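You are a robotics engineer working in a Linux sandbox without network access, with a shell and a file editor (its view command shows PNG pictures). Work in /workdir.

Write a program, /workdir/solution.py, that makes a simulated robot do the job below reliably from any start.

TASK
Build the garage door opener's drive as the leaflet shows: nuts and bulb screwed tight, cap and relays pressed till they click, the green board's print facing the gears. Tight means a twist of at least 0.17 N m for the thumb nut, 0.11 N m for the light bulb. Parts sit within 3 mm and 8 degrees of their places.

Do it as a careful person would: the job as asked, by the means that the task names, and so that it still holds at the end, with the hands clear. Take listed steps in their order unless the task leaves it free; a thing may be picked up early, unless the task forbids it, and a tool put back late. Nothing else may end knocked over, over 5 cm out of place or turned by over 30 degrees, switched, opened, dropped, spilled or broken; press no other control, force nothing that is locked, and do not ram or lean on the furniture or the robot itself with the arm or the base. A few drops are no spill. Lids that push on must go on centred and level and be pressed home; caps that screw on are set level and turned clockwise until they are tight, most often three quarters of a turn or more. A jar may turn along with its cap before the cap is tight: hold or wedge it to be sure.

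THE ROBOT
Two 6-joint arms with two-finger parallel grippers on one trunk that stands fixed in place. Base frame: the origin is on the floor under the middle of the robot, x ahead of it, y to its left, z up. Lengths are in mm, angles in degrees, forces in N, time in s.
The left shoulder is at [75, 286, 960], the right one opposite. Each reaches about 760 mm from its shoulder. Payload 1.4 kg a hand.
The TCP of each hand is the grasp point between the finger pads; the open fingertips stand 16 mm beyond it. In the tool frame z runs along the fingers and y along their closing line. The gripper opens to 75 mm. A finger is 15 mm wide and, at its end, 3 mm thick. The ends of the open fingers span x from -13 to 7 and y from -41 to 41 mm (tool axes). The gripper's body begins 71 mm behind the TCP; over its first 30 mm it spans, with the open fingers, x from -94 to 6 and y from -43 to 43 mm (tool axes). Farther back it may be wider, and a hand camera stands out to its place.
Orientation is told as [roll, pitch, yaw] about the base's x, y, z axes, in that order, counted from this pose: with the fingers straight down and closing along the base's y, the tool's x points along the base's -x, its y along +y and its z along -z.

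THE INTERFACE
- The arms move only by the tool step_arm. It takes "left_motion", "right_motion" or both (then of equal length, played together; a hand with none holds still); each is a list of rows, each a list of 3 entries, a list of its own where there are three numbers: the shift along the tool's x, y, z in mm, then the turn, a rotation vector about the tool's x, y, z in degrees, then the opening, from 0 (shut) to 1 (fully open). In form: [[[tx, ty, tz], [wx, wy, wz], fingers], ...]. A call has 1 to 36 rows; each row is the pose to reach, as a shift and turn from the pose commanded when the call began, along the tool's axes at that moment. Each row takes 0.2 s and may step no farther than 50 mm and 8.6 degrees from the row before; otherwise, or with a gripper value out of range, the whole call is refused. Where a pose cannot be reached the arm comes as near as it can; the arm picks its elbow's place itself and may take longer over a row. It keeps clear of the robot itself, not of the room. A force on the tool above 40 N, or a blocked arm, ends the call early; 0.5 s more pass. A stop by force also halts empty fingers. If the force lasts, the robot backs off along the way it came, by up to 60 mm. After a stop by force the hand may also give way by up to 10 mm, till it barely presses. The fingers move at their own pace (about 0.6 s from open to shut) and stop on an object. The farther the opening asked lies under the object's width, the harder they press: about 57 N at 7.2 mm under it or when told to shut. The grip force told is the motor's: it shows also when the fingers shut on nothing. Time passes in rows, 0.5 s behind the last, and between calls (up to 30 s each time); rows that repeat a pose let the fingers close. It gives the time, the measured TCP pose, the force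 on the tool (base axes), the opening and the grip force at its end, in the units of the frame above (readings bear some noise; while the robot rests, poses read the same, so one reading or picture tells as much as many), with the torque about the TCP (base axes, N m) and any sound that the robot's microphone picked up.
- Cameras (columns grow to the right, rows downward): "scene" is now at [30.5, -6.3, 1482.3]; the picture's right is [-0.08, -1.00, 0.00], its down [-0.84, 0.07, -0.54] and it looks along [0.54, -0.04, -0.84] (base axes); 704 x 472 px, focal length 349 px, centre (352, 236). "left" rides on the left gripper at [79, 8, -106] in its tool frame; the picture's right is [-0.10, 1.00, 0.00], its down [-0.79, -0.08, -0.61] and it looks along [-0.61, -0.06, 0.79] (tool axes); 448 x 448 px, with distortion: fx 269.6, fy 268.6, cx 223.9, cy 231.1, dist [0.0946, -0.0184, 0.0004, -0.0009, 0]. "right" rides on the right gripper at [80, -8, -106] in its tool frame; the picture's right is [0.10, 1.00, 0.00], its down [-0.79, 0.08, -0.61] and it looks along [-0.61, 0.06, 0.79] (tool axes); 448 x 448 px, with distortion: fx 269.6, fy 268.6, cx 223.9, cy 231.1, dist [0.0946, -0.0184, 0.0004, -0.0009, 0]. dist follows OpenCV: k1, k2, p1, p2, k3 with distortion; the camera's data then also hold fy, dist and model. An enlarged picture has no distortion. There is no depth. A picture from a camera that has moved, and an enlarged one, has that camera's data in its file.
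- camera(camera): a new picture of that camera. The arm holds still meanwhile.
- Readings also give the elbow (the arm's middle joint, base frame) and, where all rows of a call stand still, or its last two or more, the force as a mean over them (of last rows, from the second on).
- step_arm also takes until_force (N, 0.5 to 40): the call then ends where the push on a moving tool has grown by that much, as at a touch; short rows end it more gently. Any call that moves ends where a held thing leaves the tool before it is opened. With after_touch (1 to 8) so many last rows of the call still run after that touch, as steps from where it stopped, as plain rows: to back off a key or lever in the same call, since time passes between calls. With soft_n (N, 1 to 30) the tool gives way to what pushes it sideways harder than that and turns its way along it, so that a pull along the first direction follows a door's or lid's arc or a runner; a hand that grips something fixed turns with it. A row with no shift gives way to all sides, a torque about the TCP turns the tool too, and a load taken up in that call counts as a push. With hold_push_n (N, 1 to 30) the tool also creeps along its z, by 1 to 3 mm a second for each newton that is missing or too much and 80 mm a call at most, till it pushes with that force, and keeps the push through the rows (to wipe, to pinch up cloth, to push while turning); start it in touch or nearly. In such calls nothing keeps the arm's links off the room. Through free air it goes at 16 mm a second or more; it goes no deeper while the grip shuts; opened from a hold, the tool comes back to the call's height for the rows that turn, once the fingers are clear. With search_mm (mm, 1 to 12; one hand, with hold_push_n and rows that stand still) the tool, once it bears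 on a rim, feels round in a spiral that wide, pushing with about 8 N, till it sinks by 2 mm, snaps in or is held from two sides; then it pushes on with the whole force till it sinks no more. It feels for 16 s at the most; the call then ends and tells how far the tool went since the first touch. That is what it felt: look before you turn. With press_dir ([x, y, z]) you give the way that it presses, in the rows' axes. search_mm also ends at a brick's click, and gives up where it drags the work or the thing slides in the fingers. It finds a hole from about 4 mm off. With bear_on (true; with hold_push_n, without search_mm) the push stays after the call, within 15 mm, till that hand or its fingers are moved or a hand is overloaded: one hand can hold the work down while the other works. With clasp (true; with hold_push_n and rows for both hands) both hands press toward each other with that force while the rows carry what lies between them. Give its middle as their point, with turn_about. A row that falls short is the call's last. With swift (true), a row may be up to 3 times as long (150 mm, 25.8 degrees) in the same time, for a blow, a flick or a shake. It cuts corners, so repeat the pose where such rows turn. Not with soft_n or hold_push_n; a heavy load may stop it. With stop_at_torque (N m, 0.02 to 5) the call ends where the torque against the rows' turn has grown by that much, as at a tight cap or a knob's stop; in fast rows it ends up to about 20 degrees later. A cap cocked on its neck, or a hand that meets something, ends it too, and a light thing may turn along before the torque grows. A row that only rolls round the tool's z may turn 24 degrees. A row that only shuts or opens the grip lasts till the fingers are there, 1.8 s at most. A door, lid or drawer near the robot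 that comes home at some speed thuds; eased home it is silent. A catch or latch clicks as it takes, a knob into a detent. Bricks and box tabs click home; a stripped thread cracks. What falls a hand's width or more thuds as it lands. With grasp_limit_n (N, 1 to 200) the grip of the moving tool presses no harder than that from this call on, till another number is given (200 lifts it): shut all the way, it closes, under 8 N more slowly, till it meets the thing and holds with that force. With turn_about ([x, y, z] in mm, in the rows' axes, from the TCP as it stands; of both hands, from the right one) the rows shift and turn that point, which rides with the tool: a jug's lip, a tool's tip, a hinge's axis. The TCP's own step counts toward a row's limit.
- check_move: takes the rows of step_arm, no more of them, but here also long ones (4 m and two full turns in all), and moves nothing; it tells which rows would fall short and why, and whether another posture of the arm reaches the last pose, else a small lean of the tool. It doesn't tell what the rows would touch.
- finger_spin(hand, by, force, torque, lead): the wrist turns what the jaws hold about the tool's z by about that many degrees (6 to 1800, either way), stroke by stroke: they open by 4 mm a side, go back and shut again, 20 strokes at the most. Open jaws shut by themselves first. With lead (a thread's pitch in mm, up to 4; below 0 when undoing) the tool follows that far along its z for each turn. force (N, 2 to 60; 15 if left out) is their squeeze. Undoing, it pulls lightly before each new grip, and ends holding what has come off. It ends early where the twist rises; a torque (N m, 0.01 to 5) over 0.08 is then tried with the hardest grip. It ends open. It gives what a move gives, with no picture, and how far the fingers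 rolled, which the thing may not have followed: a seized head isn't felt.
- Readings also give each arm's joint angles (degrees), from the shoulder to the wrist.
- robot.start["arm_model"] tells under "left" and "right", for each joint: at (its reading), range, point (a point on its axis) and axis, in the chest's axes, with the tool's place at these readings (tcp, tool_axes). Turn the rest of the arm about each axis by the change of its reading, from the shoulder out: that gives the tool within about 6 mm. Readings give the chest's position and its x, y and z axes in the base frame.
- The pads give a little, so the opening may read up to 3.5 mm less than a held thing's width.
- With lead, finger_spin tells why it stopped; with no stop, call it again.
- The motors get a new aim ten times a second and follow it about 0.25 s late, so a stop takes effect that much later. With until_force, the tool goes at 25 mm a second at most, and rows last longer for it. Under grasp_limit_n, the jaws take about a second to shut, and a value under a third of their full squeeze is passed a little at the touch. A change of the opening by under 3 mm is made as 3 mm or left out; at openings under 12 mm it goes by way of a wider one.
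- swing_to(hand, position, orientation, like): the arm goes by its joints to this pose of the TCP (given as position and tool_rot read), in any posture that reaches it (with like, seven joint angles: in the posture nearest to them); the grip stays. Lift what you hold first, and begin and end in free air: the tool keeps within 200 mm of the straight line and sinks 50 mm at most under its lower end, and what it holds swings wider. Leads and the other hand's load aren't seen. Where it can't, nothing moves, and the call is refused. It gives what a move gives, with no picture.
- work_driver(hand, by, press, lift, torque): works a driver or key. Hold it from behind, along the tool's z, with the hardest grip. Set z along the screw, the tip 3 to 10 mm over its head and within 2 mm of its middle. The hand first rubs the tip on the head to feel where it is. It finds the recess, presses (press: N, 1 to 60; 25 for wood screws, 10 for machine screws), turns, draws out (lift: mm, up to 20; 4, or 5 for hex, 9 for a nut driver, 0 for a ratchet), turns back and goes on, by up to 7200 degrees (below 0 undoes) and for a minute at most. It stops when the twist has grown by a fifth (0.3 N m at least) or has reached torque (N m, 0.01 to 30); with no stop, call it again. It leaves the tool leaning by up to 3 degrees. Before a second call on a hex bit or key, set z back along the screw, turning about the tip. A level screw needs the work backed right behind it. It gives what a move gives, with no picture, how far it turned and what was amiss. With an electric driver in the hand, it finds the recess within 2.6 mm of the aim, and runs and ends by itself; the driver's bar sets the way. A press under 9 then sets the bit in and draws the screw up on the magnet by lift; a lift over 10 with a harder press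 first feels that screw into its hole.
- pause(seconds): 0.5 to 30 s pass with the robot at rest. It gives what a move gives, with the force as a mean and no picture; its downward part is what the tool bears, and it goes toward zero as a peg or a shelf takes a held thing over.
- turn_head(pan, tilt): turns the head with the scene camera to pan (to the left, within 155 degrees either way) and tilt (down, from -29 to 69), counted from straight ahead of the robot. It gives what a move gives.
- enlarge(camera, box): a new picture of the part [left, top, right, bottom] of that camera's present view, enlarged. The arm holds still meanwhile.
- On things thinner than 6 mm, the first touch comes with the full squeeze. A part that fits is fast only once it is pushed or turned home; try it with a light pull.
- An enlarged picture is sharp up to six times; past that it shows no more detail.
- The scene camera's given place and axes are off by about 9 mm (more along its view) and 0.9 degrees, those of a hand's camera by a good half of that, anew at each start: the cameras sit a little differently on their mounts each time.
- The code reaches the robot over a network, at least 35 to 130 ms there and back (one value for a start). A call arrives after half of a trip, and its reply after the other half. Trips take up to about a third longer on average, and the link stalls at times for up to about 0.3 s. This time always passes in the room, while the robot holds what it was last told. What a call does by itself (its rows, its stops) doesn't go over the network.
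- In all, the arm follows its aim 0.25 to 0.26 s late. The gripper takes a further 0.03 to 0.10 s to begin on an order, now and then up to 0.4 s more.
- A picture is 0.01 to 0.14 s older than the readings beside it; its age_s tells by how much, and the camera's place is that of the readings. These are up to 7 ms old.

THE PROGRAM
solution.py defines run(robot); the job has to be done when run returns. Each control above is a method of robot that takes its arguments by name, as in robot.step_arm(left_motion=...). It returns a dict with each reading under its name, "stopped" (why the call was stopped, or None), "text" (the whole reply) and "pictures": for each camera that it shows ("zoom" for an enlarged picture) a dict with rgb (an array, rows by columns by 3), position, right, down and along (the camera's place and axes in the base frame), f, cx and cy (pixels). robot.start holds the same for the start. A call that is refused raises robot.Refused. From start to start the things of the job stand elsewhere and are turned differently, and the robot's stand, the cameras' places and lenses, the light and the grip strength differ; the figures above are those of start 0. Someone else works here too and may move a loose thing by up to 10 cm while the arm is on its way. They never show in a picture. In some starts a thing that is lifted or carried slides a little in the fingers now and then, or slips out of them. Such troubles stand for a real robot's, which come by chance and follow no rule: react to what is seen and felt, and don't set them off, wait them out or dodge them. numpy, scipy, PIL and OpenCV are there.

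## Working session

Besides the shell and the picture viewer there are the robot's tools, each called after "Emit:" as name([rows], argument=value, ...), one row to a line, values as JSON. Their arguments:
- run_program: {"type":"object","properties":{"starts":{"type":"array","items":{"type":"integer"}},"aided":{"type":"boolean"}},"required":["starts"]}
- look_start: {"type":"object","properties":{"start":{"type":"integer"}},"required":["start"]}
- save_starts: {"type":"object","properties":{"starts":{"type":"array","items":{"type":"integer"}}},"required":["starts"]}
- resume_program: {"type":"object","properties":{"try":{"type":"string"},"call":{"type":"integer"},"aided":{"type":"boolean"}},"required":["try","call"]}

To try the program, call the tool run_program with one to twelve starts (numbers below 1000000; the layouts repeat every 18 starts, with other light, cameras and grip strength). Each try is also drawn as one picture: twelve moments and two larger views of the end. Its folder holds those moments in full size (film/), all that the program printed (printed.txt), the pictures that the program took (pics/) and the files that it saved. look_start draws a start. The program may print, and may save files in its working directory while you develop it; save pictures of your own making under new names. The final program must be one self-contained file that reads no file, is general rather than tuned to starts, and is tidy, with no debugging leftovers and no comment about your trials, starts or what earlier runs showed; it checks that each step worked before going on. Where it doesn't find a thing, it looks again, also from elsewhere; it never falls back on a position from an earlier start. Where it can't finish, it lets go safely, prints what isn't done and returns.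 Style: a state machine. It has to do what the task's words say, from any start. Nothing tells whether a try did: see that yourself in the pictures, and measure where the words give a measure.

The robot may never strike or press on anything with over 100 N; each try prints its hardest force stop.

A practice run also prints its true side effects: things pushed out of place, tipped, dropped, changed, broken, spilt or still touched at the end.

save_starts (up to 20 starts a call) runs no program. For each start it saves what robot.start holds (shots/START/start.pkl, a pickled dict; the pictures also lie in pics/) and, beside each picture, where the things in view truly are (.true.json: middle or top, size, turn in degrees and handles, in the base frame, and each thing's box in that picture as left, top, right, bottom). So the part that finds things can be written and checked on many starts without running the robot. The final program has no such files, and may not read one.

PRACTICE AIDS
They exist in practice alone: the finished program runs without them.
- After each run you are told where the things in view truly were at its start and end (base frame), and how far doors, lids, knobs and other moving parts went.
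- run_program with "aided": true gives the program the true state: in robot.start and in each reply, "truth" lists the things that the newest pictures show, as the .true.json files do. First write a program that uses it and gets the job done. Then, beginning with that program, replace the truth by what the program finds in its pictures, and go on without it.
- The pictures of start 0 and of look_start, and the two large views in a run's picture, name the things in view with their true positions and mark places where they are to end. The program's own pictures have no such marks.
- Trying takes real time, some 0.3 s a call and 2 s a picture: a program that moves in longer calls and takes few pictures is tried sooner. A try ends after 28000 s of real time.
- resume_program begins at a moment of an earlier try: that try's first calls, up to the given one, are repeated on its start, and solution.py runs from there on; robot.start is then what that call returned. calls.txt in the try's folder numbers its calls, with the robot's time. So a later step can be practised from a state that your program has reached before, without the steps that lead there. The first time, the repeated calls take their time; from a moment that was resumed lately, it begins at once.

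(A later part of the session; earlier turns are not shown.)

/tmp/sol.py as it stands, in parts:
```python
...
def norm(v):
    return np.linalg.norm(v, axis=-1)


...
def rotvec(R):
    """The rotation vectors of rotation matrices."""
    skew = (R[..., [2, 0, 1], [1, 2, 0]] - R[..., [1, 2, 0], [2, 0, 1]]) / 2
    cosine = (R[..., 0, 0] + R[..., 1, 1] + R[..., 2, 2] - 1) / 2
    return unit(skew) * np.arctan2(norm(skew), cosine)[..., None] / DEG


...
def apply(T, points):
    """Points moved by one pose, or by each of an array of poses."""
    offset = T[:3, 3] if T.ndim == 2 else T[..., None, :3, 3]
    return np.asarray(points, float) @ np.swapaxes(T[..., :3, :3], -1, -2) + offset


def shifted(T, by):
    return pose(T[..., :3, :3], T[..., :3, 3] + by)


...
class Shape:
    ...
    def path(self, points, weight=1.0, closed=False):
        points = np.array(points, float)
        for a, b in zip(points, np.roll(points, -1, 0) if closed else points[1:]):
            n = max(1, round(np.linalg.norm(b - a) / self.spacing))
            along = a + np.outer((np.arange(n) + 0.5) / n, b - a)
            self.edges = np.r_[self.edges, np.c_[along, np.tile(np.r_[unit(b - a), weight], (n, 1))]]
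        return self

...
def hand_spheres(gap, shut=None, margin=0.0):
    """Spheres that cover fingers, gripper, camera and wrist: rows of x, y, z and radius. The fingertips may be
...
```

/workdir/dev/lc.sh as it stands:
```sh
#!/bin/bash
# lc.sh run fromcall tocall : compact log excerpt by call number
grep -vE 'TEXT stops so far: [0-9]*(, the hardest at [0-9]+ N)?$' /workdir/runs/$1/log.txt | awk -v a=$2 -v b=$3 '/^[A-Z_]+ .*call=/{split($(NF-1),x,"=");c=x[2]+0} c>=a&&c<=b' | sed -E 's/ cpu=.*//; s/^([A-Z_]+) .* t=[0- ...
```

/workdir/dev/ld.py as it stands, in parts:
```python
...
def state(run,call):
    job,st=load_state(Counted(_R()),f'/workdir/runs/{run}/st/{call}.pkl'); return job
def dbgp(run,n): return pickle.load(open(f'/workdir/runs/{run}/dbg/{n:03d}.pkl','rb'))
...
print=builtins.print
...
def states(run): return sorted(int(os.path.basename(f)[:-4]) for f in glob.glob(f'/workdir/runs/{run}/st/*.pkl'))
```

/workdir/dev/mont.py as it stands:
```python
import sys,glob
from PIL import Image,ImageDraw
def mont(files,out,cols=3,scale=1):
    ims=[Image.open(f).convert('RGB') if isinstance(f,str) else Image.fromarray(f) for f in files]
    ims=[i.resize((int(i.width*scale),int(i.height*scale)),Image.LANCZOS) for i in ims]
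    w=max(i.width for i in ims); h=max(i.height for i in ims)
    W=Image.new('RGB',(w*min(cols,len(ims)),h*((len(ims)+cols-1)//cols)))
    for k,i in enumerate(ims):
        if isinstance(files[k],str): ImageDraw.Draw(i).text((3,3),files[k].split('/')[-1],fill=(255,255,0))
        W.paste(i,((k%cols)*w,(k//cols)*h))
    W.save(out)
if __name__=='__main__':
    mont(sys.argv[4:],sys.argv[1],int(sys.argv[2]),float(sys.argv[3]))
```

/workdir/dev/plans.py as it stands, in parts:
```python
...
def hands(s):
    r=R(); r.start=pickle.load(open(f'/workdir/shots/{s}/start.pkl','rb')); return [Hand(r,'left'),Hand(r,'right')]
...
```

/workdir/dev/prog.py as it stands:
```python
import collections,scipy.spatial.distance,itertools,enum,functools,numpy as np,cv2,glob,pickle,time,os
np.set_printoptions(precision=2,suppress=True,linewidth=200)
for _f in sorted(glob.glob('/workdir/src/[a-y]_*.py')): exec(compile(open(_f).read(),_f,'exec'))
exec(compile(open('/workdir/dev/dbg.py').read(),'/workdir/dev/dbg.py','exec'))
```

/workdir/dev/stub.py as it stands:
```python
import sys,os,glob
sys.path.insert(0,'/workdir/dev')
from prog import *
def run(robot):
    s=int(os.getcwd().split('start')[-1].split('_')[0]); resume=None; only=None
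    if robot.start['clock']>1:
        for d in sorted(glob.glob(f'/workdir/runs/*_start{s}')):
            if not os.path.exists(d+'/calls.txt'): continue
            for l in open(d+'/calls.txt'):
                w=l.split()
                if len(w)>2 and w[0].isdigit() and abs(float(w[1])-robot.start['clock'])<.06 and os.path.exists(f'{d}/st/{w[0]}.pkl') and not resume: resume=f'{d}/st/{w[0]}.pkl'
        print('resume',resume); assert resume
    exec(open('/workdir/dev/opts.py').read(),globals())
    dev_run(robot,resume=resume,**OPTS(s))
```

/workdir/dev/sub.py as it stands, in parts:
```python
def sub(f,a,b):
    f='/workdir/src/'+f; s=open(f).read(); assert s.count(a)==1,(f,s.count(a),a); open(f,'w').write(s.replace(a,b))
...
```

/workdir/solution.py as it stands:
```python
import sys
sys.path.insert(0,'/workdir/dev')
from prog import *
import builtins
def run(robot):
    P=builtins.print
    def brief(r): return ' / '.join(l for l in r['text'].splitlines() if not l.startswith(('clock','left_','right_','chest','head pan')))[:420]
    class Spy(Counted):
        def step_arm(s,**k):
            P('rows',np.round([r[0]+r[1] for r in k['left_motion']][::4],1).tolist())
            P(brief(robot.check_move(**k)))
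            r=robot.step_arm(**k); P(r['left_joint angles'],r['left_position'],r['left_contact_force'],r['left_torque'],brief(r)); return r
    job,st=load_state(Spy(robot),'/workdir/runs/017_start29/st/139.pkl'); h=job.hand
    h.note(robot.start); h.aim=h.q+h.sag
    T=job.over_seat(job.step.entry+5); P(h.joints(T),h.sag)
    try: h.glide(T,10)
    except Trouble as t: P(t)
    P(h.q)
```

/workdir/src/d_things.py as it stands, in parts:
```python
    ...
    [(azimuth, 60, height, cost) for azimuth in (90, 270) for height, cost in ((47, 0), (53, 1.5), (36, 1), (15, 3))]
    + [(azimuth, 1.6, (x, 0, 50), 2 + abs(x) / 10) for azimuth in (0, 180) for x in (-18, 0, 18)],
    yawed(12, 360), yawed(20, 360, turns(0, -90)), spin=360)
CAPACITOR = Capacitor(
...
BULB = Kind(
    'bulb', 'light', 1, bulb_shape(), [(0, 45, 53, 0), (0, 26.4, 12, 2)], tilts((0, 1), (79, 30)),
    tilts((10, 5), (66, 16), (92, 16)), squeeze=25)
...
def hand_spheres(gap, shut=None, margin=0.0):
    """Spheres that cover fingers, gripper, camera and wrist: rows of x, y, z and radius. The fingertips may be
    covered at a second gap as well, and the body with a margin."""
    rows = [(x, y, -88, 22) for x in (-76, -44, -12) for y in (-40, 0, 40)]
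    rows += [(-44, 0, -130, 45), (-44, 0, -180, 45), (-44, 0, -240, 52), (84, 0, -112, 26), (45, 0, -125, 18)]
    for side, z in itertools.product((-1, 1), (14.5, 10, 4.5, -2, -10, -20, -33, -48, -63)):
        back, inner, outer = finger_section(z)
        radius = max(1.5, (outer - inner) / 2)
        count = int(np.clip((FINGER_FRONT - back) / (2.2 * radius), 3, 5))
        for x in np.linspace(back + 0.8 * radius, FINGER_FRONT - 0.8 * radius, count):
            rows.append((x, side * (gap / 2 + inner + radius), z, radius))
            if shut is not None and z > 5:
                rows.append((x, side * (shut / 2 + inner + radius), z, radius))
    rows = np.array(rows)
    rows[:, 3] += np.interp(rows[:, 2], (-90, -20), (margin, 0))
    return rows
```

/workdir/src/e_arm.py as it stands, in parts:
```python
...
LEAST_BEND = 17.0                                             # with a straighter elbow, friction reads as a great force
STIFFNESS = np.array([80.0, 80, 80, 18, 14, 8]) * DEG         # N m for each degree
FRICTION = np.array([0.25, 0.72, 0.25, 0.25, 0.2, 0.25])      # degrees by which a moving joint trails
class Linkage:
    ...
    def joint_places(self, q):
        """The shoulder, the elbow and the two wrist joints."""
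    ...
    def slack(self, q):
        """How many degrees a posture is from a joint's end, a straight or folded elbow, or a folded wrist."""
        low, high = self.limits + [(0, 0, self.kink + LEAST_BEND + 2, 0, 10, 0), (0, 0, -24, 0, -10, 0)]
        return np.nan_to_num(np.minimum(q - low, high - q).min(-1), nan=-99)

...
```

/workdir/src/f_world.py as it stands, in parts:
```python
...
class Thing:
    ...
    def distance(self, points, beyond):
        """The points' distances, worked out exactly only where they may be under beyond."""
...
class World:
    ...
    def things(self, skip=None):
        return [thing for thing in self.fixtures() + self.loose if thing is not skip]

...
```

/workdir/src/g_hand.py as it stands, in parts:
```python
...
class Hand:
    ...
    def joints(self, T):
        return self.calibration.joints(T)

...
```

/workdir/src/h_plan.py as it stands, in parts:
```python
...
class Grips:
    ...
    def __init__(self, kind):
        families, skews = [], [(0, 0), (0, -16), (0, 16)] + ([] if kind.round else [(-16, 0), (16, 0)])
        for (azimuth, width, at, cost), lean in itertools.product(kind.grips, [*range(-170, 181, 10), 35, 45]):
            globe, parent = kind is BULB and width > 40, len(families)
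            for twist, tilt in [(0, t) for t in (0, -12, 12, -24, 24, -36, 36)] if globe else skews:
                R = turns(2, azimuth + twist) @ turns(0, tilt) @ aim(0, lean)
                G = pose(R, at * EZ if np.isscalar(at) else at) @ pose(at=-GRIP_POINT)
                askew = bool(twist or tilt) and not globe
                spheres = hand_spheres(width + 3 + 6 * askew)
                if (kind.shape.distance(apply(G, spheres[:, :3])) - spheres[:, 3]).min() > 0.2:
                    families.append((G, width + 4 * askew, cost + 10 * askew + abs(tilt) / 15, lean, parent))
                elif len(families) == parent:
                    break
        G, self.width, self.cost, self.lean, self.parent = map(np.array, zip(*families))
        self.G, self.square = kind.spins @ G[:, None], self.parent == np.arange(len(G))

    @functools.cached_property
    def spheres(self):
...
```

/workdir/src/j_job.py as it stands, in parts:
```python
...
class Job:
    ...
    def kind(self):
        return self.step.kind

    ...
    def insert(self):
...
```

```bash
cd /workdir; cp dev/stub.py solution.py; python - <<'E'
import sys; sys.path.insert(0,'/workdir/dev')
from ld import *
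a,b=dbgp('017_start29',33),dbgp('017_start29',36)
for d in (a,b): print(rotvec(inv(d['X0'])@d['X']))
E
grep -h "left the tool" runs/017_start22/log.txt | head -3; dev/lc.sh 017_start29 440 680 | grep -A0 "^SCREW\|^VERIFY" | sed -E 's/#[0-9]+ bearings[^|]*\| //g' | cut -c1-900
```

```text
[-0.29 -0.07 20.25]
[ 0.26  0.02 19.73]
   TEXT stopped in row 7 (left hand): the held thing left the tool; the commanded pose is now the measured one
   !! bulb: the left arm was stopped: stopped in row 7 (left hand): the held thing left the tool; the commanded pose is now the measured one
   TEXT stopped in row 7 (left hand): the held thing left the tool; the commanded pose is now the measured one
VERIFY@473 | #103 sight l 0.61 122 [1.8 2.4 -3.0] turn 0.70 | verify 0.61 [-0.8 -0.5 2.9] [1.0 2.9 0.7] 
SCREW@476 | screwing left [135.0 0.0] 35.00 2.87 | !! first thumb nut: the fingers did not close on the part 
--
VERIFY@485 | #107 sight l 0.64 109 [7.7 1.1 -3.2] turn 0.90 | #109 sight l 0.64 114 [0.19 -0.15 -0.54] turn 1.40 | verify 0.64 [-0.2 -0.0 2.6] [0.0 2.6 1.4] 
SCREW@492 | screwing left [135.0 0.0] 30.00 2.58 | stroke 44 [0.05 0.06 0.02] | stroke 44 [0.03 0.07 0.04] | lag l [-0.0 -1.1 0.9 -0.7 -0.3 -0.2] | stroke 44 [0.08 0.06 0.01] | lag l [-0.0 -1.2 1.2 -1.0 -0.2 -0.5] | stroke 44 [0.04 0.09 0.07] | lag l [0.0 -1.0 0.7 -0.5 0.0 -0.2] | stroke 44 [0.08 0.07 0.00] | stroke 44 [0.11 0.03 0.07] | TEXT stopped in row 4 (left hand): the held thing left the tool | !! first thumb nut: the left arm was stopped: stopped in row 4 (left hand): the held thing left the tool 
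--
VERIFY@546 | #113 sight l 0.63 101 [0.9 0.5 -1.0] turn 0.90 | verify 0.63 [0.06 0.01 -0.02] [0.12 -0.02 0.89] 
SCREW@549 | screwing left [135.0 0.0] 30.00 0.00 | stroke 44 [0.15 0.22 0.29] | TEXT stopped in row 6 (left hand): the held thing left the tool | !! first thumb nut: the left arm was stopped: stopped in row 6 (left hand): the held thing left the tool 
--
VERIFY@569 | #117 sight l 0.64 98 [0.94 0.51 -0.76] turn 0.80 | verify 0.64 [0.11 0.05 -0.01] [0.16 -0.01 0.80] 
SCREW@572 | screwing left [135.0 0.0] 30.00 0.00 | TEXT stopped in row 7 (left hand): the held thing left the tool | !! first thumb nut: the left arm was stopped: stopped in row 7 (left hand): the held thing left the tool 
--
VERIFY@583 | #121 sight l 0.60 122 [2.0 1.2 0.1] turn 1.20 | verify 0.60 [0.1 0.1 1.6] [0.2 1.6 1.2] 
SCREW@586 | screwing left [135.0 0.0] 30.00 1.64 | stroke 44 [0.23 0.20 0.20] | stroke 50.60 [0.14 0.23 0.22] | stroke 58.19 [0.19 0.25 0.21] | stroke 66.00 [0.20 0.23 0.23] | stroke 66.00 [0.17 0.24 0.25] | stroke 66.00 [0.19 0.21 0.24] | stroke 66.00 [0.19 0.20 0.19] | stroke 66.00 [0.15 0.22 0.26] | stroke 66.00 [0.19 0.18 0.24] | stroke 66.00 [0.21 0.27 0.20] | lag l [-0.1 -0.4 1.3 -1.1 -0.3 -0.3] 
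VERIFY@664 | #125 sight l 0.66 118 [1.4 0.2 -0.5] turn 1.80 | #127 sight l 0.65 105 [0.40 -0.32 -0.72] turn 1.30 | verify 0.65 [-0.18 0.01 -0.21] [0.1 -0.2 1.3] 
SCREW@671 | screwing left [135.0 0.0] 30.00 0.00 | stroke 44 [0.21 0.20 0.27] | lag l [-0.1 -0.9 1.1 -1.0 -0.3 -0.5] | stroke 50.60 [0.23 0.24 0.24] | stroke 58.19 [0.21 0.26 0.21] | TEXT stopped in row 7 (left hand): the held thing left the tool | !! first thumb nut: the left arm was stopped: stopped in row 7 (left hand): the held thing left the tool 
```

```bash
cd /workdir; dev/lc.sh 017_start34 444 660 | grep -v "^NEXT\|^RECOVER" | cut -c1-620; echo; dev/lc.sh 017_start35 850 925 | grep -v "^NEXT\|^RECOVER" | cut -c1-620
```

```text
STUDY@445 | #109 sight r 0.66 281 [0.8 2.6 1.6] turn 0.20 | mark 0.73 1.00 
APPROACH@448 | lag r [-0.1 -0.1 0.4 -1.1 0.1 0.2] | #110 sight r 0.73 197 [-6.3 6.2 -4.7] turn 0.80 | pick right 24.23 lean 35 width 5.60 19.60 seat 23.37 tilt 0.81 [569.3 -311.6 768.1] | lag r [-0.0 -0.2 0.1 -1.2 -0.0 0.1] | #111 sight r 0.72 239 [1.3 -2.5 2.9] turn 0.90 
GRASP@454 | reached [2.1 0.2 2.6] | closed 3.80 5.60 [0.2 1.8 1.2] 
INSPECT@460 | #112 sight r 0.34 264 [1.1 -1.3 -4.2] turn 1.20 | #113 sight r 0.37 167 [4.6 -0.3 10.3] turn 7.10 | seat cost 1009.22 0.00 held [23.8 3.4 39.8] [-0.61 -0.14 -0.78] 
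HANDOVER@461 | #114 sight r 0.37 169 [-0.47 -0.28 0.34] turn 0.90 | #115 sight r 0.50 208 [-10.5 -0.5 0.1] turn 46.70 
INSPECT@463 | #116 sight r 0.56 211 [-1.8 3.4 0.4] turn 3.60 | seat cost 1014.29 0.00 held [47.1 0.0 18.7] [-0.99 -0.10 -0.05] 
HANDOVER@464 | #117 sight r 0.57 209 [0.08 -0.42 -0.43] turn 1.40 | #118 sight l 0.55 239 [-0.7 -13.5 13.9] turn 3.70 | #119 sight l 0.47 258 [4.3 3.5 -4.6] turn 1.40 | reached [-1.3 -0.3 -0.3] | !! board: the fingers did not close on the part 
INSPECT@480 | #120 sight r 0.57 224 [-0.5 -1.2 -1.9] turn 6.90 | seat cost 1021.54 0.00 held [45.2 0.0 17.3] [-0.98 -0.18 0.03] 
HANDOVER@481 | #121 sight r 0.56 202 [2.6 -1.0 0.8] turn 5.30 
INSPECT@483 | #122 sight r 0.63 207 [0.6 3.5 0.7] turn 13.60 | seat cost 1016.31 0.00 held [45.8 -0.2 14.5] [-0.98 -0.03 0.19] 
HANDOVER@484 | #123 sight r 0.65 207 [0.2 3.6 -1.4] turn 3.60 
INSPECT@486 | #124 sight r 0.72 198 [1.9 -5.7 2.9] turn 14.00 | seat cost 1019.43 0.00 held [41.2 -0.4 3.6] [-0.88 -0.00 0.47] 
HANDOVER@487 | #125 sight r 0.75 196 [1.9 0.8 -0.6] turn 2.10 | #126 sight l 0.58 299 [-0.1 -12.0 0.0] turn 1.40 | #127 sight l 0.58 356 [4.5 -1.4 0.3] turn 0.70 | reached [0.7 0.4 1.1] | !! board: the fingers did not close on the part 
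INSPECT@503 | #128 sight r 0.76 198 [0.15 0.88 -0.46] turn 1.30 | seat cost 1020.09 0.00 held [38.2 -0.2 4.0] [-0.85 -0.00 0.53] 
SET_DOWN@504 | lag r [0.1 0.2 0.1 -1.1 -0.0 0.5] | !! board: the part has been put down to be taken anew 
LOCATE@508 | gone relay 0.55 | gone relay 0.51 | gone cap 1.00 | gone sprocket 0.40 | chassis 0.80 764.70 [0.02 -0.04 -0.00 0.00 -0.00 0.01] | found relay [1.2 0.0] [488.9 -384.2 751.2] | found relay [1.3 0.0] [514.4 -314.8 751.2] 
STUDY@513 | #129 sight r 0.25 197 [-9.5 14.0 8.7] turn 54.40 | #130 sight r 0.38 234 [15.0 2.0 9.1] turn 56.30 | !! board: the part is not where it seemed to be 
LOCATE@519 | chassis 0.80 764.70 [0.02 -0.04 -0.00 0.00 -0.00 0.01] | found board [0.94 0.00] [516.8 -204.7 749.1] 
STUDY@524 | #131 sight r 0.42 336 [1.4 0.8 5.9] turn 93.00 | mark 0.58 1.00 
APPROACH@527 | #132 sight r 0.58 311 [-3.8 -1.5 -3.5] turn 1.60 | pick right 29.09 lean 130 width 60.00 66.00 seat 1003.00 tilt 104.50 [491.2 -208.7 753.4] | #133 sight r 0.58 310 [-1.4 -0.4 -0.2] turn 0.10 
GRASP@533 | reached [-1.7 -1.8 -0.9] | closed 58.80 60.00 [-1.5 -2.0 -1.3] 
INSPECT@539 | #134 sight r 0.59 283 [0.2 1.1 0.0] turn 1.10 | mark 0.27 -0.80 | seat cost 1014.05 0.00 held [11.1 -0.3 3.6] [-0.75 0.00 0.66] 
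HANDOVER@540 | #135 sight r 0.57 283 [0.08 -0.16 0.01] turn 0.10 | mark 0.27 -0.80 | #136 sight l 0.50 296 [1.2 -0.6 -1.1] turn 0.40 | #137 sight l 0.49 293 [0.2 0.6 1.5] turn 1.10 | reached [0.37 -0.92 -0.03] | closed 59.00 60.00 [0.12 -0.51 0.96] 
INSPECT@555 | #138 sight l 0.53 293 [-0.2 -0.7 -1.4] turn 0.80 | mark 0.88 -0.80 | seat cost 1000.94 0.00 held [25.4 0.3 48.3] [-0.56 0.00 -0.83] 
HANDOVER@556 | #139 sight l 0.82 172 [0.70 -0.34 -0.14] turn 1.30 | mark -0.89 -0.80 | #140 sight r 0.85 198 [-0.2 -3.4 -5.3] turn 1.90 | #141 sight r 0.74 192 [-0.6 -1.0 0.4] turn 1.30 | reached [-0.30 0.51 -0.42] | closed 59.00 60.00 [-0.53 0.56 -0.00] 
INSPECT@571 | #142 sight r 0.92 179 [1.2 2.2 -0.4] turn 1.00 | mark -0.61 -0.23 | seat cost 1024.88 0.00 held [-2.4 -0.4 -3.4] [0.16 0.00 0.99] 
HANDOVER@572 | #143 sight r 0.86 179 [-0.06 -0.08 -0.07] turn 0.10 | mark -0.61 -0.80 | #144 sight l 0.70 297 [0.6 0.4 1.5] turn 0.60 | #145 sight l 0.70 287 [0.17 0.64 -0.04] turn 0.30 | reached [1.2 0.0 -0.2] | closed 59.00 60.00 [1.0 0.1 -0.1] 
INSPECT@586 | #146 sight l 0.74 293 [-0.26 0.04 -0.24] turn 0.40 | mark 0.92 1.00 | seat cost 3.03 0.00 held [28.6 0.4 45.2] [-0.65 -0.00 -0.76] 
CARRY@587 | #147 bearings l 0.75 126 [2.0 -0.9 -2.2] | chassis 0.78 764.70 [-0.00 -0.02 -0.00 0.00 -0.00 0.00] | #148 watch l 0.82 155 [1.2 1.0 -0.3 -1.1 -0.8 0.3] | #149 sight l 0.69 270 [0.35 -0.28 -0.19] turn 0.20 | mark 0.92 1.00 
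INSERT@591 | #150 bearings l 0.69 83 [1.0 -0.2 -1.3] | chassis 0.75 759.50 [0.01 -0.02 -0.00 0.00 -0.00 0.01] | #151 watch l 0.82 160 [0.87 0.76 0.02 -0.38 -0.13 0.18] | aligned [1.9 -0.6 37.3] [2.0 0.0 0.0] | canted -1 [2.0 0.1 23.8] [-0.0 -8.0 -0.1] | canted -1 [-3.5 0.1 23.6] [-0.0 -8.2 -0.2] | canted -1 [-1.1 0.6 19.1] [-0.11 -0.45 -0.33] | lowered 0 [0.23 0.57 0.05] 
RELEASE@599 
VERIFY@601 | #152 bearings l 0.67 103 [2.0 -3.3 -4.9] | #153 sight l 0.64 103 [0.4 -1.1 -3.3] turn 1.70 | mark 0.83 -0.80 | verify 0.64 [0.8 -0.8 -2.6] [0.7 -2.7 2.8] | #154 bearings r 0.68 411 [0.1 -0.2 -1.1] | #155 sight r 0.78 138 [-0.3 10.0 -2.7] turn 2.40 | mark -0.51 1.00 | verify 0.78 [-5.3 -2.5 -1.4] [6.2 -1.4 3.0] | #156 bearings r 0.69 321 [1.8 -2.6 -2.1] | #157 sight r 0.68 217 [5.1 2.5 -5.1] turn 2.10 | mark 0.57 1.00 | verify 0.68 [-3.4 0.4 -2.6] [2.7 -2.6 2.7] | !! board: the part does not sit in its place 
FINISH@613 | !! not done: board, capacitor, first relay, second relay, bulb 
LOCATE@614 | gone board 0.34 | chassis 0.78 764.70 [-0.00 -0.03 -0.00 0.00 -0.00 0.01] 
STUDY@617 | #158 sight r 0.65 220 [9.3 -6.1 -8.7] turn 0.50 | mark 0.76 1.00 
APPROACH@620 | #159 sight r 0.65 219 [-0.3 -2.3 0.2] turn 0.10 | pick right 1.22 lean 30 width 35 49 seat 0.73 tilt 0.55 [632.1 -349.0 767.3] | #160 sight r 0.61 195 [0.16 0.21 0.09] turn 0.50 
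GRASP@626 | reached [2.7 0.1 1.5] | closed 33.50 35 [2.9 0.5 1.8] 
INSPECT@631 | #161 sight r 0.70 205 [0.08 -0.39 0.23] turn 2.30 | mark 0.48 1.00 | seat cost 0.83 0.00 held [21.4 -0.4 48.0] [-0.53 0.00 -0.85] 
CARRY@632 | #162 bearings r 0.73 463 [0.9 1.3 0.9] | #163 sight r 0.73 205 [-0.13 0.09 0.02] turn 0.10 | mark 0.47 1.00 
INSERT@635 | #164 bearings r 0.72 488 [0.03 0.18 0.31] | aligned [-0.5 -0.6 21.3] | lowered 0 [0.2 -0.8 9.0] | lowered 0 [0.01 -0.38 0.61] 
RELEASE@639 
VERIFY@641 | #165 bearings r 0.74 499 [0.23 0.13 -0.62] | #166 sight r 0.69 162 [-0.17 -0.18 0.47] turn 2.50 | mark 0.67 1.00 | verify 0.69 [0.5 1.4 0.5] [0.2 0.5 2.5] 
LOCATE@644 | chassis 0.77 727.70 [-0.02 -0.02 -0.00 0.00 -0.00 0.00] 
STUDY@648 | #167 sight r 0.82 205 [-1.1 -2.4 2.5] turn 0.60 | label [0.32 0.49 0.54 0.96] [0.44 0.38] | mark -0.73 -0.80 
APPROACH@651 | #168 sight r 0.77 193 [0.5 1.2 2.3] turn 0.30 | pick right 16.51 lean 90 width 26 40 seat 1001.50 tilt 90.55 [492.9 -370.5 753.2] | #169 sight r 0.79 185 [0.31 0.21 -0.25] turn 0.10 
GRASP@657 | reached [-0.89 0.62 0.52] | closed 25.20 26 [-0.67 0.68 0.44] 


INSPECT@860 | #158 sight r 0.80 167 [-4.1 -6.0 9.0] turn 2.60 | seat cost 1017.64 0.00 held [34.1 -0.1 45.2] [-0.79 0.01 -0.61] 
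HANDOVER@861 | #159 sight r 0.79 167 [-1.4 0.0 -0.0] turn 0.50 | #160 sight l 0.78 256 [-2.0 -0.2 -1.8] turn 0.90 | #161 sight l 0.79 256 [0.36 0.51 0.42] turn 1.10 | reached [-0.75 0.18 -0.40] | closed 59.00 60.00 [-0.94 0.81 0.38] 
INSPECT@876 | #162 sight l 0.74 287 [0.4 -0.6 -1.8] turn 0.80 | mark 0.79 1.00 | seat cost 1007.67 0.00 held [-47.9 0.3 9.8] [1.00 -0.01 0.01] 
HANDOVER@877 | #163 sight l 0.61 292 [-0.06 0.33 -0.24] turn 1.10 | mark 0.80 1.00 | #164 sight r 0.83 179 [-0.1 2.7 1.0] turn 1.30 | #165 sight r 0.85 184 [0.18 -0.64 -0.04] turn 0.40 | reached [-0.51 -0.54 -0.84] | closed 58.80 60.00 [0.32 -0.45 0.10] 
INSPECT@891 | #166 sight r 0.80 160 [0.06 -0.38 0.45] turn 0.80 | mark -0.88 -0.80 | seat cost 1019.15 0.00 held [-9.0 -0.1 -4.4] [0.51 0.00 0.86] 
HANDOVER@892 | #167 sight r 0.77 160 [-0.02 -0.26 0.01] turn 0.10 | mark -0.88 -0.14 | #168 sight l 0.64 281 [0.5 0.3 -2.6] turn 0.60 | lag l [-0.2 0.3 -0.8 1.0 0.6 -1.0] | #169 sight l 0.60 288 [0.91 -0.25 -0.38] turn 0.60 | reached [-0.38 -0.16 0.41] | closed 59.00 60.00 [-0.63 -0.01 0.34] 
INSPECT@906 | #170 sight l 0.66 294 [-0.16 0.90 -0.81] turn 0.10 | mark 0.81 1.00 | seat cost 1008.14 0.00 held [45.3 0.4 0.3] [-0.99 -0.00 0.17] 
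SET_DOWN@907 | lag l [0.2 0.3 0.5 -1.0 -0.4 0.3] | lag l [-0.2 -0.7 0.8 -1.2 -0.3 -0.2] | lag l [0.1 -0.0 0.8 -1.5 -0.3 0.7] | !! board: the part has been put down to be taken anew 
LOCATE@912 | gone board 0.72 | chassis 0.76 683.90 [-0.07 0.14 -0.00 0.00 -0.00 0.03] | found board [1.2 0.0] [478.2 226.4 758.0] 
STUDY@917 | #171 sight l 0.80 346 [0.2 -1.3 -0.8] turn 0.30 | mark 0.66 1.00 
APPROACH@920 | !! board: no hand can take the part 
LOCATE@920 | lag l [0.3 0.3 0.2 -1.0 0.0 0.7] | chassis 0.76 683.90 [-0.07 0.14 -0.00 0.00 -0.00 0.03] 
STUDY@924 | #172 sight l 0.79 337 [0.04 0.29 -0.04] turn 0.10 | mark 0.67 1.00 
```

```bash
cd /workdir; dev/lc.sh 017_start23 765 800 | grep -v "^NEXT\|^RECOVER" | cut -c1-420; dev/lc.sh 017_start23 840 858 | grep -v "^NEXT\|^RECOVER" | cut -c1-420;  dev/lc.sh 017_start23 352 366 | cut -c1-420; dev/lc.sh 017_start31 350 372 | cut -c1-420; dev/lc.sh 017_start22 690 700 | cut -c1-420; grep -h "^FINISH" runs/017_start*/log.txt | tail -12
```

```text
RELEASE@771 
VERIFY@774 | #147 bearings r 0.73 528 [0.20 -0.46 -0.38] | #148 sight r 0.73 157 [0.39 -0.73 0.20] turn 1.20 | mark 0.41 1.00 | verify 0.73 [-0.23 -0.70 0.57] [0.2 0.6 1.2] 
LOCATE@777 | chassis 0.75 685.00 [0.23 0.29 -0.00 -0.00 -0.00 -0.07] 
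STUDY@781 | #149 sight r 0.84 205 [-2.5 2.3 0.3] turn 0.20 | label [0.8 1.2 1.2 1.3] [1.1 1.2] | mark 0.73 -0.80 
APPROACH@784 | #150 sight r 0.75 203 [-2.5 -2.3 2.4] turn 0.40 | pick right 17.75 lean 45 width 30 44 seat 12.78 tilt 90.29 [485.4 -368.9 771.4] | #151 sight r 0.66 201 [0.31 -0.37 -0.37] turn 0.40 
GRASP@790 | lag r [0.2 -1.2 -0.0 1.4 -0.0 -0.1] | reached [6.3 0.9 -6.6] | closed 24.70 30 [6.7 1.4 -6.9] 
INSPECT@796 | #152 sight r 0.27 154 [4.8 5.6 -0.8] turn 12.30 | #153 sight r 0.23 146 [3.9 -10.1 3.3] turn 43.40 | !! first relay: the part is not to be seen in the fingers 
INSPECT@797 | #154 sight r 0.32 171 [4.7 5.8 -0.6] turn 12.30 | #155 sight r 0.22 147 [4.2 -9.2 3.2] turn 46.40 | !! first relay: the part is not to be seen in the fingers 
INSPECT@798 | #156 sight r 0.31 149 [4.8 5.6 -0.4] turn 11.40 | #157 sight r 0.23 147 [4.0 -9.7 3.1] turn 44.20 | !! first relay: the part is not to be seen in the fingers 
SET_DOWN@799 | !! first relay: the part has been put down to be taken anew 

STUDY@842 | #167 sight r 0.86 205 [-1.8 2.5 0.4] turn 0.10 | label [0.47 0.51 0.57 0.89] [0.56 0.65] | mark 0.68 -0.80 
APPROACH@845 | #168 sight r 0.72 203 [-2.3 -2.6 2.5] turn 0.30 | pick right 17.30 lean 45 width 30 44 seat 12.78 tilt 90.24 [547.5 -331.0 771.7] | #169 sight r 0.65 201 [-0.06 -0.54 -0.68] turn 0.40 
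GRASP@851 | lag r [0.0 -1.0 -0.4 1.3 -0.1 0.0] | reached [5.9 1.5 -7.2] | closed 24.70 30 [7.2 1.8 -7.7] 
INSPECT@857 | #170 sight r 0.33 170 [4.3 4.8 -0.9] turn 11.30 | #171 sight r 0.35 120 [-2.7 -13.0 -3.7] turn 66.40 | !! second relay: the part is not to be seen in the fingers 
INSPECT@858 | #172 sight r 0.34 170 [4.3 4.8 -0.7] turn 11.20 | #173 sight r 0.36 119 [-2.7 -13.3 -3.5] turn 67.30 | !! second relay: the part is not to be seen in the fingers 

STUDY@359 | #87 sight r 0.59 141 [-11.6 7.7 -1.6] turn 52.10 | lag r [8.1 4.6 -11.2 11.1 19.3 22.2] | !! first thumb nut: it found no way there; nothing moved 
RECOVER@366 
LOCATE@366 | lag r [-55.9 48.7 -63.9 18.9 -19.8 -14.6] | !! first thumb nut: the right arm has fallen short 

STUDY@356 | !! first thumb nut: no hand gets near the part 
RECOVER@356 
LOCATE@356 | chassis 0.76 746.50 [-0.02 0.02 0.00 0.00 -0.00 0.01] | found thumb nut [1.1 0.0] [451.8 -321.1 739.7] 
STUDY@361 | #89 sight r 0.65 127 [5.1 -0.4 2.5] turn 0.90 
APPROACH@364 | #90 sight r 0.59 142 [-3.7 -3.6 -5.1] turn 0.90 | pick right 7.77 lean 45 width 25 39 seat 3.47 tilt 89.62 [451.8 -328.6 739.5] | #91 sight r 0.61 142 [0.0 -1.0 5.0] turn 0.20 
GRASP@370 | lag r [0.2 -2.2 -0.5 4.4 -0.1 -1.1] | !! first thumb nut: the right arm has fallen short 

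APPROACH@697 | !! sprocket: no hand can take the part 
RECOVER@697 
LOCATE@697 | gone sprocket 0.94 | chassis 0.76 715.70 [-0.08 0.02 -0.00 0.00 -0.00 0.03] | found sprocket [0.96 0.00] [352.9 -350.4 715.6] 
FINISH bulb t=2035 call=1284 cpu=200
FINISH first thumb nut t=1142 call=701 cpu=98
FINISH bulb t=2104 call=1311 cpu=191
FINISH second thumb nut t=937 call=583 cpu=107
FINISH bulb t=1911 call=1172 cpu=169
FINISH bulb t=1929 call=1177 cpu=169
FINISH bulb t=2062 call=1236 cpu=185
FINISH upper bushing t=647 call=440 cpu=91
FINISH board t=922 call=613 cpu=110
FINISH bulb t=1370 call=916 cpu=135
FINISH board t=1582 call=941 cpu=147
FINISH bulb t=2069 call=1237 cpu=190
```

```bash
cd /workdir/dev; export OMP_NUM_THREADS=1; R=../runs/017_start23/dbg; python mont.py /tmp/m.png 4 0.8 $R/{150,151,152,153,087,086}.jpg ../runs/017_start31/dbg/{088,091}.jpg; ./lc.sh 017_start23 335 358 | cut -c1-500;  ./lc.sh 017_start31 335 356 | cut -c1-500; ./lc.sh 017_start22 680 696 | cut -c1-400
```

```text
RELEASE@338 
VERIFY@340 | #84 bearings l 0.73 469 [-0.28 -0.37 -0.41] | #85 sight l 0.90 159 [0.50 -0.08 0.53] turn 0.20 | verify 0.90 [-0.12 0.03 0.81] [0.14 0.81 0.20] 
NEXT@343 
LOCATE@343 | chassis 0.77 759.20 [-0.01 -0.02 -0.00 0.00 -0.00 0.01] | HIDDEN [array([ 507., -439.,  767.]), array([ 405., -345.,  760.])] 
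SEARCH@347 | found thumb nut [0.5 0.6 0.6 0.7 0.6 0.6 0.2 0.8 1.2 0.0] [307.5 -34.7 767.3] | #86 search [0.20 0.37] [0.20 0.33] [array([313., -35., 764.])] 

RELEASE@336 
VERIFY@339 | #86 bearings r 0.72 251 [-1.3 2.2 -1.6] | #87 sight r 0.81 107 [0.5 1.3 0.1] turn 0.40 | verify 0.81 [-0.72 -0.36 0.81] [0.76 0.81 0.37] 
NEXT@342 
LOCATE@342 | chassis 0.76 746.50 [-0.02 0.02 0.00 0.00 -0.00 0.01] | HIDDEN [array([ 451., -328.,  740.]), array([392., -91., 738.])] 
SEARCH@346 | found thumb nut [0.30 0.32 0.17 0.60 0.49 0.66 0.59 0.00] [859.4 249.5 731.7] | #88 search [0.18 0.33] [0.14 0.30] [array([863., 250., 738.])] 
STUDY@356 | !! first thumb nut: no hand gets near the part 
RECOVER@356 
LOCATE@356 | chassis 0.76 746.50 [-0.02 0.02 0.00 0.00 -0.00 0.01] | found thumb nut [1.1 0.0] [451.8 -321.1 739.7] 

VERIFY@681 | #117 bearings l 0.75 528 [0.13 0.41 -0.51] | #118 sight l 0.61 108 [0.57 0.03 -0.99] turn 2.20 | verify 0.61 [-0.30 0.19 -0.27] [0.1 -0.3 2.2] 
NEXT@684 
LOCATE@684 | lag l [0.1 0.4 -1.2 0.8 0.2 -0.0] | chassis 0.76 715.70 [-0.08 0.02 -0.00 0.00 -0.00 0.03] 
STUDY@688 | #119 sight r 0.28 169 [-10.6 2.1 -8.9] turn 108.50 | #120 sight r 0.50 170 [7.7 -4.9 -14.2] turn 58.90 | #121 sight r 0.49 169 [-15.1 4.8 3.1] turn 28.20 
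```

View /tmp/m.png

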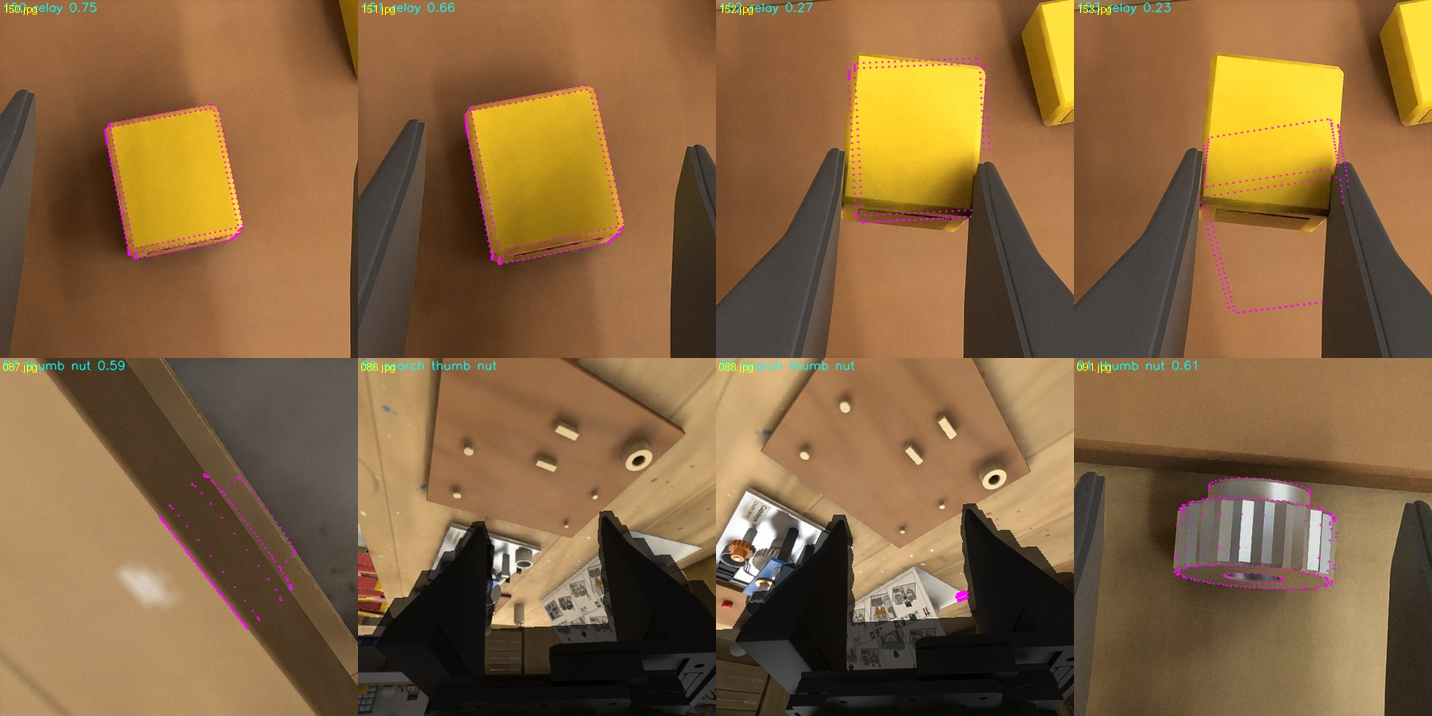

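```bash
cd /workdir/dev; export OMP_NUM_THREADS=1; python - <<'E'
from ld import *
for run,n,call in (('017_start23',151,777),('017_start23',169,None),('017_start31',91,342)):
    d=dbgp(run,n); ss=states(run); c=max(s for s in ss if s<=d['pic']); j=state(run,c); W=j.world
    T=shifted(d['tool'],-32*EZ); sp=hand_spheres(d['gap']); P=apply(T,sp[:,:3])
    print(run,'axes z',T[:3,2].round(2),'x',T[:3,0].round(2),'y',T[:3,1].round(2),T[:3,3].round(),'table',W.table,j.hands[1].joints(T).round())
    res=[(P[:,2]-W.table-sp[:,3],'table')]+[(t.distance(P,200)-sp[:,3],t.kind.name if t.kind else 'fix') for t in W.things()]
    out=sorted([(round(r[k],1),nm,sp[k].round().tolist()) for r,nm in res for k in np.argsort(r)[:40]])
    print([o for o in out if o[2][2]>0][:2]); print([o for o in out if -70<o[2][2]<=0][:2]); print([o for o in out if o[2][2]<-70][:4])
E
grep -h "reached" ../runs/01[47]_start*/log.txt | wc -l
```

```text
017_start23 axes z [ 0.13  0.69 -0.71] x [0.14 0.7  0.7 ] y [ 0.98 -0.19 -0.01] [ 484. -383.  777.] table 749.7470407911923 [ 29.  66.  71.  60. 130. -63.]
[(np.float64(1.7), 'fix', [-5.0, 24.0, 14.0, 2.0]), (np.float64(2.1), 'fix', [-9.0, 24.0, 10.0, 2.0])]
[(np.float64(2.9), 'fix', [-19.0, 25.0, -2.0, 3.0]), (np.float64(3.4), 'fix', [-25.0, 26.0, -10.0, 3.0])]
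[(np.float64(4.1), 'fix', [-76.0, 40.0, -88.0, 22.0]), (np.float64(4.5), 'fix', [-76.0, 0.0, -88.0, 22.0]), (np.float64(4.9), 'fix', [-76.0, -40.0, -88.0, 22.0]), (np.float64(14.5), 'table', [-76.0, 40.0, -88.0, 22.0])]
017_start23 axes z [ 0.12  0.7  -0.71] x [0.14 0.69 0.71] y [ 0.98 -0.19 -0.01] [ 546. -344.  777.] table 749.7470407911923 [ 21.  74.  53.  63. 132. -72.]
[(np.float64(1.2), 'fix', [-5.0, 24.0, 14.0, 2.0]), (np.float64(1.5), 'fix', [-9.0, 24.0, 10.0, 2.0])]
[(np.float64(2.3), 'fix', [-19.0, 25.0, -2.0, 3.0]), (np.float64(2.7), 'fix', [-25.0, 26.0, -10.0, 3.0])]
[(np.float64(3.0), 'fix', [-76.0, 40.0, -88.0, 22.0]), (np.float64(3.4), 'fix', [-76.0, 0.0, -88.0, 22.0]), (np.float64(3.7), 'fix', [-76.0, -40.0, -88.0, 22.0]), (np.float64(13.4), 'table', [-76.0, 40.0, -88.0, 22.0])]
017_start31 axes z [-0.    0.7  -0.71] x [0.01 0.71 0.7 ] y [ 1.   -0.   -0.01] [ 450. -343.  746.] table 727.9438780601334 [ 25.  67.  74.  62. 129. -58.]
[(np.float64(2.1), 'table', [-5.0, 22.0, 14.0, 2.0]), (np.float64(2.4), 'table', [-5.0, -22.0, 14.0, 2.0])]
[(np.float64(3.3), 'table', [-19.0, 23.0, -2.0, 3.0]), (np.float64(3.6), 'table', [-19.0, -23.0, -2.0, 3.0])]
[(np.float64(4.4), 'table', [-76.0, 40.0, -88.0, 22.0]), (np.float64(4.7), 'table', [-76.0, 0.0, -88.0, 22.0]), (np.float64(5.0), 'table', [-76.0, -40.0, -88.0, 22.0]), (np.float64(129.6), 'bulb', [-12.0, 40.0, -88.0, 22.0])]
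403
```

```bash
cd /workdir/dev; export OMP_NUM_THREADS=1; python - <<'E'
from ld import *
import re
rows=[]
for run in [os.path.basename(d) for d in sorted(glob.glob('/workdir/runs/01[47]_start*'))]:
    W=state(run,states(run)[0]).world; last=None; st=None
    for l in open(f'/workdir/runs/{run}/log.txt'):
        if re.match('[A-Z_]+ ',l): st=l.split()[0]
        m=re.match(r'\s+#(\d+) sight',l)
        if m: last=int(m.group(1))
        m=re.match(r'\s+reached \[(.*)\]',l)
        if m and st=='GRASP':
            r=np.array(m.group(1).split(),float); d=dbgp(run,last); T=shifted(d['tool'],-32*EZ); w=T[:3,:3]@r
            sp=hand_spheres(d['gap']); P=apply(T,sp[:,:3]); c=np.min([P[:,2]-W.table]+[t.distance(P,200) for t in W.trays.values()],0)-sp[:,3]
            rows.append((c[sp[:,2]<-70].min(),c[sp[:,2]>0].min(),w[2],norm(w[:2]),T[2,0],run,d['kind']))
rows.sort()
for r in rows[:14]: print(np.round(r[:5],1),*r[5:])
print('--- others with big miss')
for r in rows[14:]:
    if abs(r[2])>3.5 or r[3]>3.5: print(np.round(r[:5],1),*r[5:])
a=np.array([r[2:4] for r in rows]); print(len(a),np.percentile(a[:,0],(5,25,50,75,95)),np.percentile(a[:,1],(50,75,90,95)))
E
```

```text
[-0.6 -2.9  1.7  1.4 -0.7] 014_start28 bulb
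[ 0.2 -1.1 10.6  1.3  0.7] 017_start26 bushing
[3.  1.2 9.2 1.8 0.7] 017_start23 relay
[4.1 1.7 9.1 1.  0.7] 017_start23 relay
[ 5.  -1.7  1.9  2.2 -0.7] 017_start21 bulb
[5.4 3.4 9.  1.9 0.7] 017_start22 relay
[ 6.8 -4.7  6.9  0.8  0.6] 017_start21 relay
[7.  1.6 4.6 0.7 0.6] 017_start21 relay
[ 8.8  1.3 -0.6  1.1 -0.8] 014_start30 relay
[ 9.  -0.2  3.1  1.6  0.7] 017_start26 relay
[ 9.7 12.8 -0.4  1.3 -0.8] 014_start18 bulb
[11.   2.1 -2.   1.7 -0.7] 014_start19 thumb nut
[11.   2.6 -1.   1.7 -0.8] 014_start33 thumb nut
[11.3  4.2  0.1  0.8 -0.7] 017_start21 relay
--- others with big miss
[11.8  1.   3.5  1.9  0.7] 017_start31 relay
[24.9 41.8 -5.5  3.1 -0.9] 014_start27 board
[30.2  8.2 -3.9  1.4 -0.6] 017_start31 cap
[48.  38.5 -4.   2.6 -0.7] 014_start30 capacitor
[53.6  9.7 -6.8  2.6 -0.6] 017_start25 bushing
[57.2 12.5 -4.7  2.2 -0.5] 017_start35 bushing
[57.3  7.1 -4.   1.2 -0.5] 017_start25 bushing
[69.1 46.2 -3.6  1.3 -0.6] 017_start25 bulb
[73.9  5.7 -1.   3.6  0.2] 014_start19 bushing
[76.5 46.  -4.   1.6 -0.6] 014_start20 bulb
[79.8 39.  -5.2  2.7 -0.5] 017_start26 board
[82.8 46.3 -4.   1.4 -0.6] 017_start23 bulb
[87.3  5.8 -3.7  3.4  0. ] 017_start32 relay
[89.2 51.9 -3.8  1.  -0.5] 014_start30 spacer
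[89.2 53.6 -3.7  1.5 -0.5] 014_start28 spacer
[90.5 50.5 -4.1  2.2 -0.5] 014_start18 spacer
[91.5 44.2 -5.6  2.4 -0.5] 014_start30 bulb
[94.9 47.9 -7.3  2.1 -0.5] 014_start33 bulb
[100.8  70.7  -4.1   1.   -0.6] 017_start32 shaft
[109.3  51.2  -5.2   2.1  -0.4] 017_start22 spacer
[110.7  52.2  -4.1   2.9  -0.3] 014_start27 spacer
[137.7  58.6  -3.7   1.9  -0.2] 014_start19 bulb
307 [-3.79 -1.41 -0.4   0.33  1.33] [0.94 1.3  1.94 2.35]
```

```bash
cd /workdir/dev; export OMP_NUM_THREADS=1; python - <<'E'
from sub import *
# hand model
sub('d_things.py',"""    rows += [(-44, 0, -130, 45),""","""    rows += [(-92, y, -82, 20) for y in (-25, 0, 25)]
    rows += [(-44, 0, -130, 45),""")
sub('d_things.py',"if shut is not None and z > 5:","if shut is not None and z > -40:")
sub('d_things.py',"The fingertips may be\n    covered","The fingers may be\n    covered")
# trunk
sub('e_arm.py','''        """How many degrees a posture is from a joint's end, a straight or folded elbow, or a folded wrist."""''',
'''        """About how many degrees a posture is from a joint's end, a straight or folded elbow, a folded wrist, or the
        robot's trunk."""''')
sub('e_arm.py',"        return np.nan_to_num(np.minimum(q - low, high - q).min(-1), nan=-99)",
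"""        trunk = (norm(self.joint_places(q)[..., 2:, :2]).min(-1) - TRUNK) / 3
        return np.nan_to_num(np.minimum(np.minimum(q - low, high - q).min(-1), trunk), nan=-99)""")
sub('e_arm.py',"STIFFNESS = ","TRUNK = 205.0                                                 # how near the wrist may come to the robot's middle\nSTIFFNESS = ")
# grips: no skew on thin faces, squared pose, board by its largest piece
sub('h_plan.py',"for twist, tilt in [(0, t) for t in (0, -12, 12, -24, 24, -36, 36)] if globe else skews:",
"for twist, tilt in [(0, t) for t in (0, -12, 12, -24, 24, -36, 36)] if globe else skews[:1 if width < 15 and not kind.round else None]:")
sub('h_plan.py',"        self.G, self.square = kind.spins @ G[:, None], self.parent == np.arange(len(G))\n",
"""        self.G, self.square = kind.spins @ G[:, None], self.parent == np.arange(len(G))
        self.squaring = inv(G[self.parent]) @ G if kind is not BULB else np.tile(np.eye(4), (len(G), 1, 1))
""")
sub('d_things.py',"    + [(azimuth, 1.6, (x, 0, 50), 2 + abs(x) / 10) for azimuth in (0, 180) for x in (-18, 0, 18)],",
"""    + [(azimuth, 1.6, (x, 0, 50), 2 + abs(x) / 10) for azimuth in (0, 180) for x in (-18, 0, 18)]
    + [(azimuth, 14, (14, -9.5, 14.3), 25) for azimuth in (90, 270)],""")
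E
grep -n "GRIP_POINT =" ../src/*.py; sed -n '/^class Grips/,/^    @functools/p' ../src/h_plan.py; cat chains.py
```

```text
../src/d_things.py:64:GRIP_POINT = np.array([-0.5, 0.0, 9.0])
class Grips:
    """All the ways to hold a kind of part. G holds the tool's poses in the part's frame, by family and spin.
    A family that comes at the part askew has a square one as its parent."""

    def __init__(self, kind):
        families, skews = [], [(0, 0), (0, -16), (0, 16)] + ([] if kind.round else [(-16, 0), (16, 0)])
        for (azimuth, width, at, cost), lean in itertools.product(kind.grips, [*range(-170, 181, 10), 35, 45]):
            globe, parent = kind is BULB and width > 40, len(families)
            for twist, tilt in [(0, t) for t in (0, -12, 12, -24, 24, -36, 36)] if globe else skews[:1 if width < 15 and not kind.round else None]:
                R = turns(2, azimuth + twist) @ turns(0, tilt) @ aim(0, lean)
                G = pose(R, at * EZ if np.isscalar(at) else at) @ pose(at=-GRIP_POINT)
                askew = bool(twist or tilt) and not globe
                spheres = hand_spheres(width + 3 + 6 * askew)
                if (kind.shape.distance(apply(G, spheres[:, :3])) - spheres[:, 3]).min() > 0.2:
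                    families.append((G, width + 4 * askew, cost + 10 * askew + abs(tilt) / 15, lean, parent))
                elif len(families) == parent:
                    break
        G, self.width, self.cost, self.lean, self.parent = map(np.array, zip(*families))
        self.G, self.square = kind.spins @ G[:, None], self.parent == np.arange(len(G))
        self.squaring = inv(G[self.parent]) @ G if kind is not BULB else np.tile(np.eye(4), (len(G), 1, 1))

import sys; sys.path.insert(0,'/workdir/dev')
from plans import *
def ds(g,k): return f"{g.lean[k]}/w{g.width[k]:.0f}@{np.round(apply(g.G[k,0],GRIP_POINT)).astype(int)[2]}"
for run in sys.argv[1:]:
    W=world(run); H=hands(int(run.split('start')[1])%18); out=[]; t=time.process_time()
    for st in STEPS:
        P=Plan(W,H,st); g=P.grips; c=[(P.pick(t_,H),t_) for t_ in W.loose if t_.kind is st.kind]
        if c:
          p,th=min(c,key=lambda a:a[0].cost); W.loose.remove(th)
          if p.cost>=NEVER: out.append(st.name+':NEVER')
          elif p.cost>12:
            s=f'{st.name[-6:]}={p.cost:.0f}:{p.hand.side[0]}{ds(g,p.family)}'; hand,G,w=p.hand,p.G,p.width
            for _ in range(6):
                cs=seating(W,hand,st,st.kind.spins@inv(st.kind.ways(inv(G)))[:,None],w)[0].min()
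                if cs<=24: s+=f'|{cs:.0f}'; break
                o=P.handover(hand,G,w)
                if o.cost+12>=min(cs,NEVER): s+=f'|{cs:.0f}'; break
                s+='>'+ds(g,o.family); hand,G,w=P.other(hand),o.G,o.width
            out.append(s)
        if st.thread:
            try: k=plan_stroke(W,H,st); out.append(f'<{k.hand.side[0]}{np.ptp(k.angles):.0f}@{angle(-k.G[:3,2],EZ):.0f}>')
            except Trouble: out.append('<NOSTROKE>')
        W.placed[st]=Thing(st.kind.shape,W.seat(st),st.kind)
    print(run[9:],round(time.process_time()-t),' '.join(out),flush=True)
```

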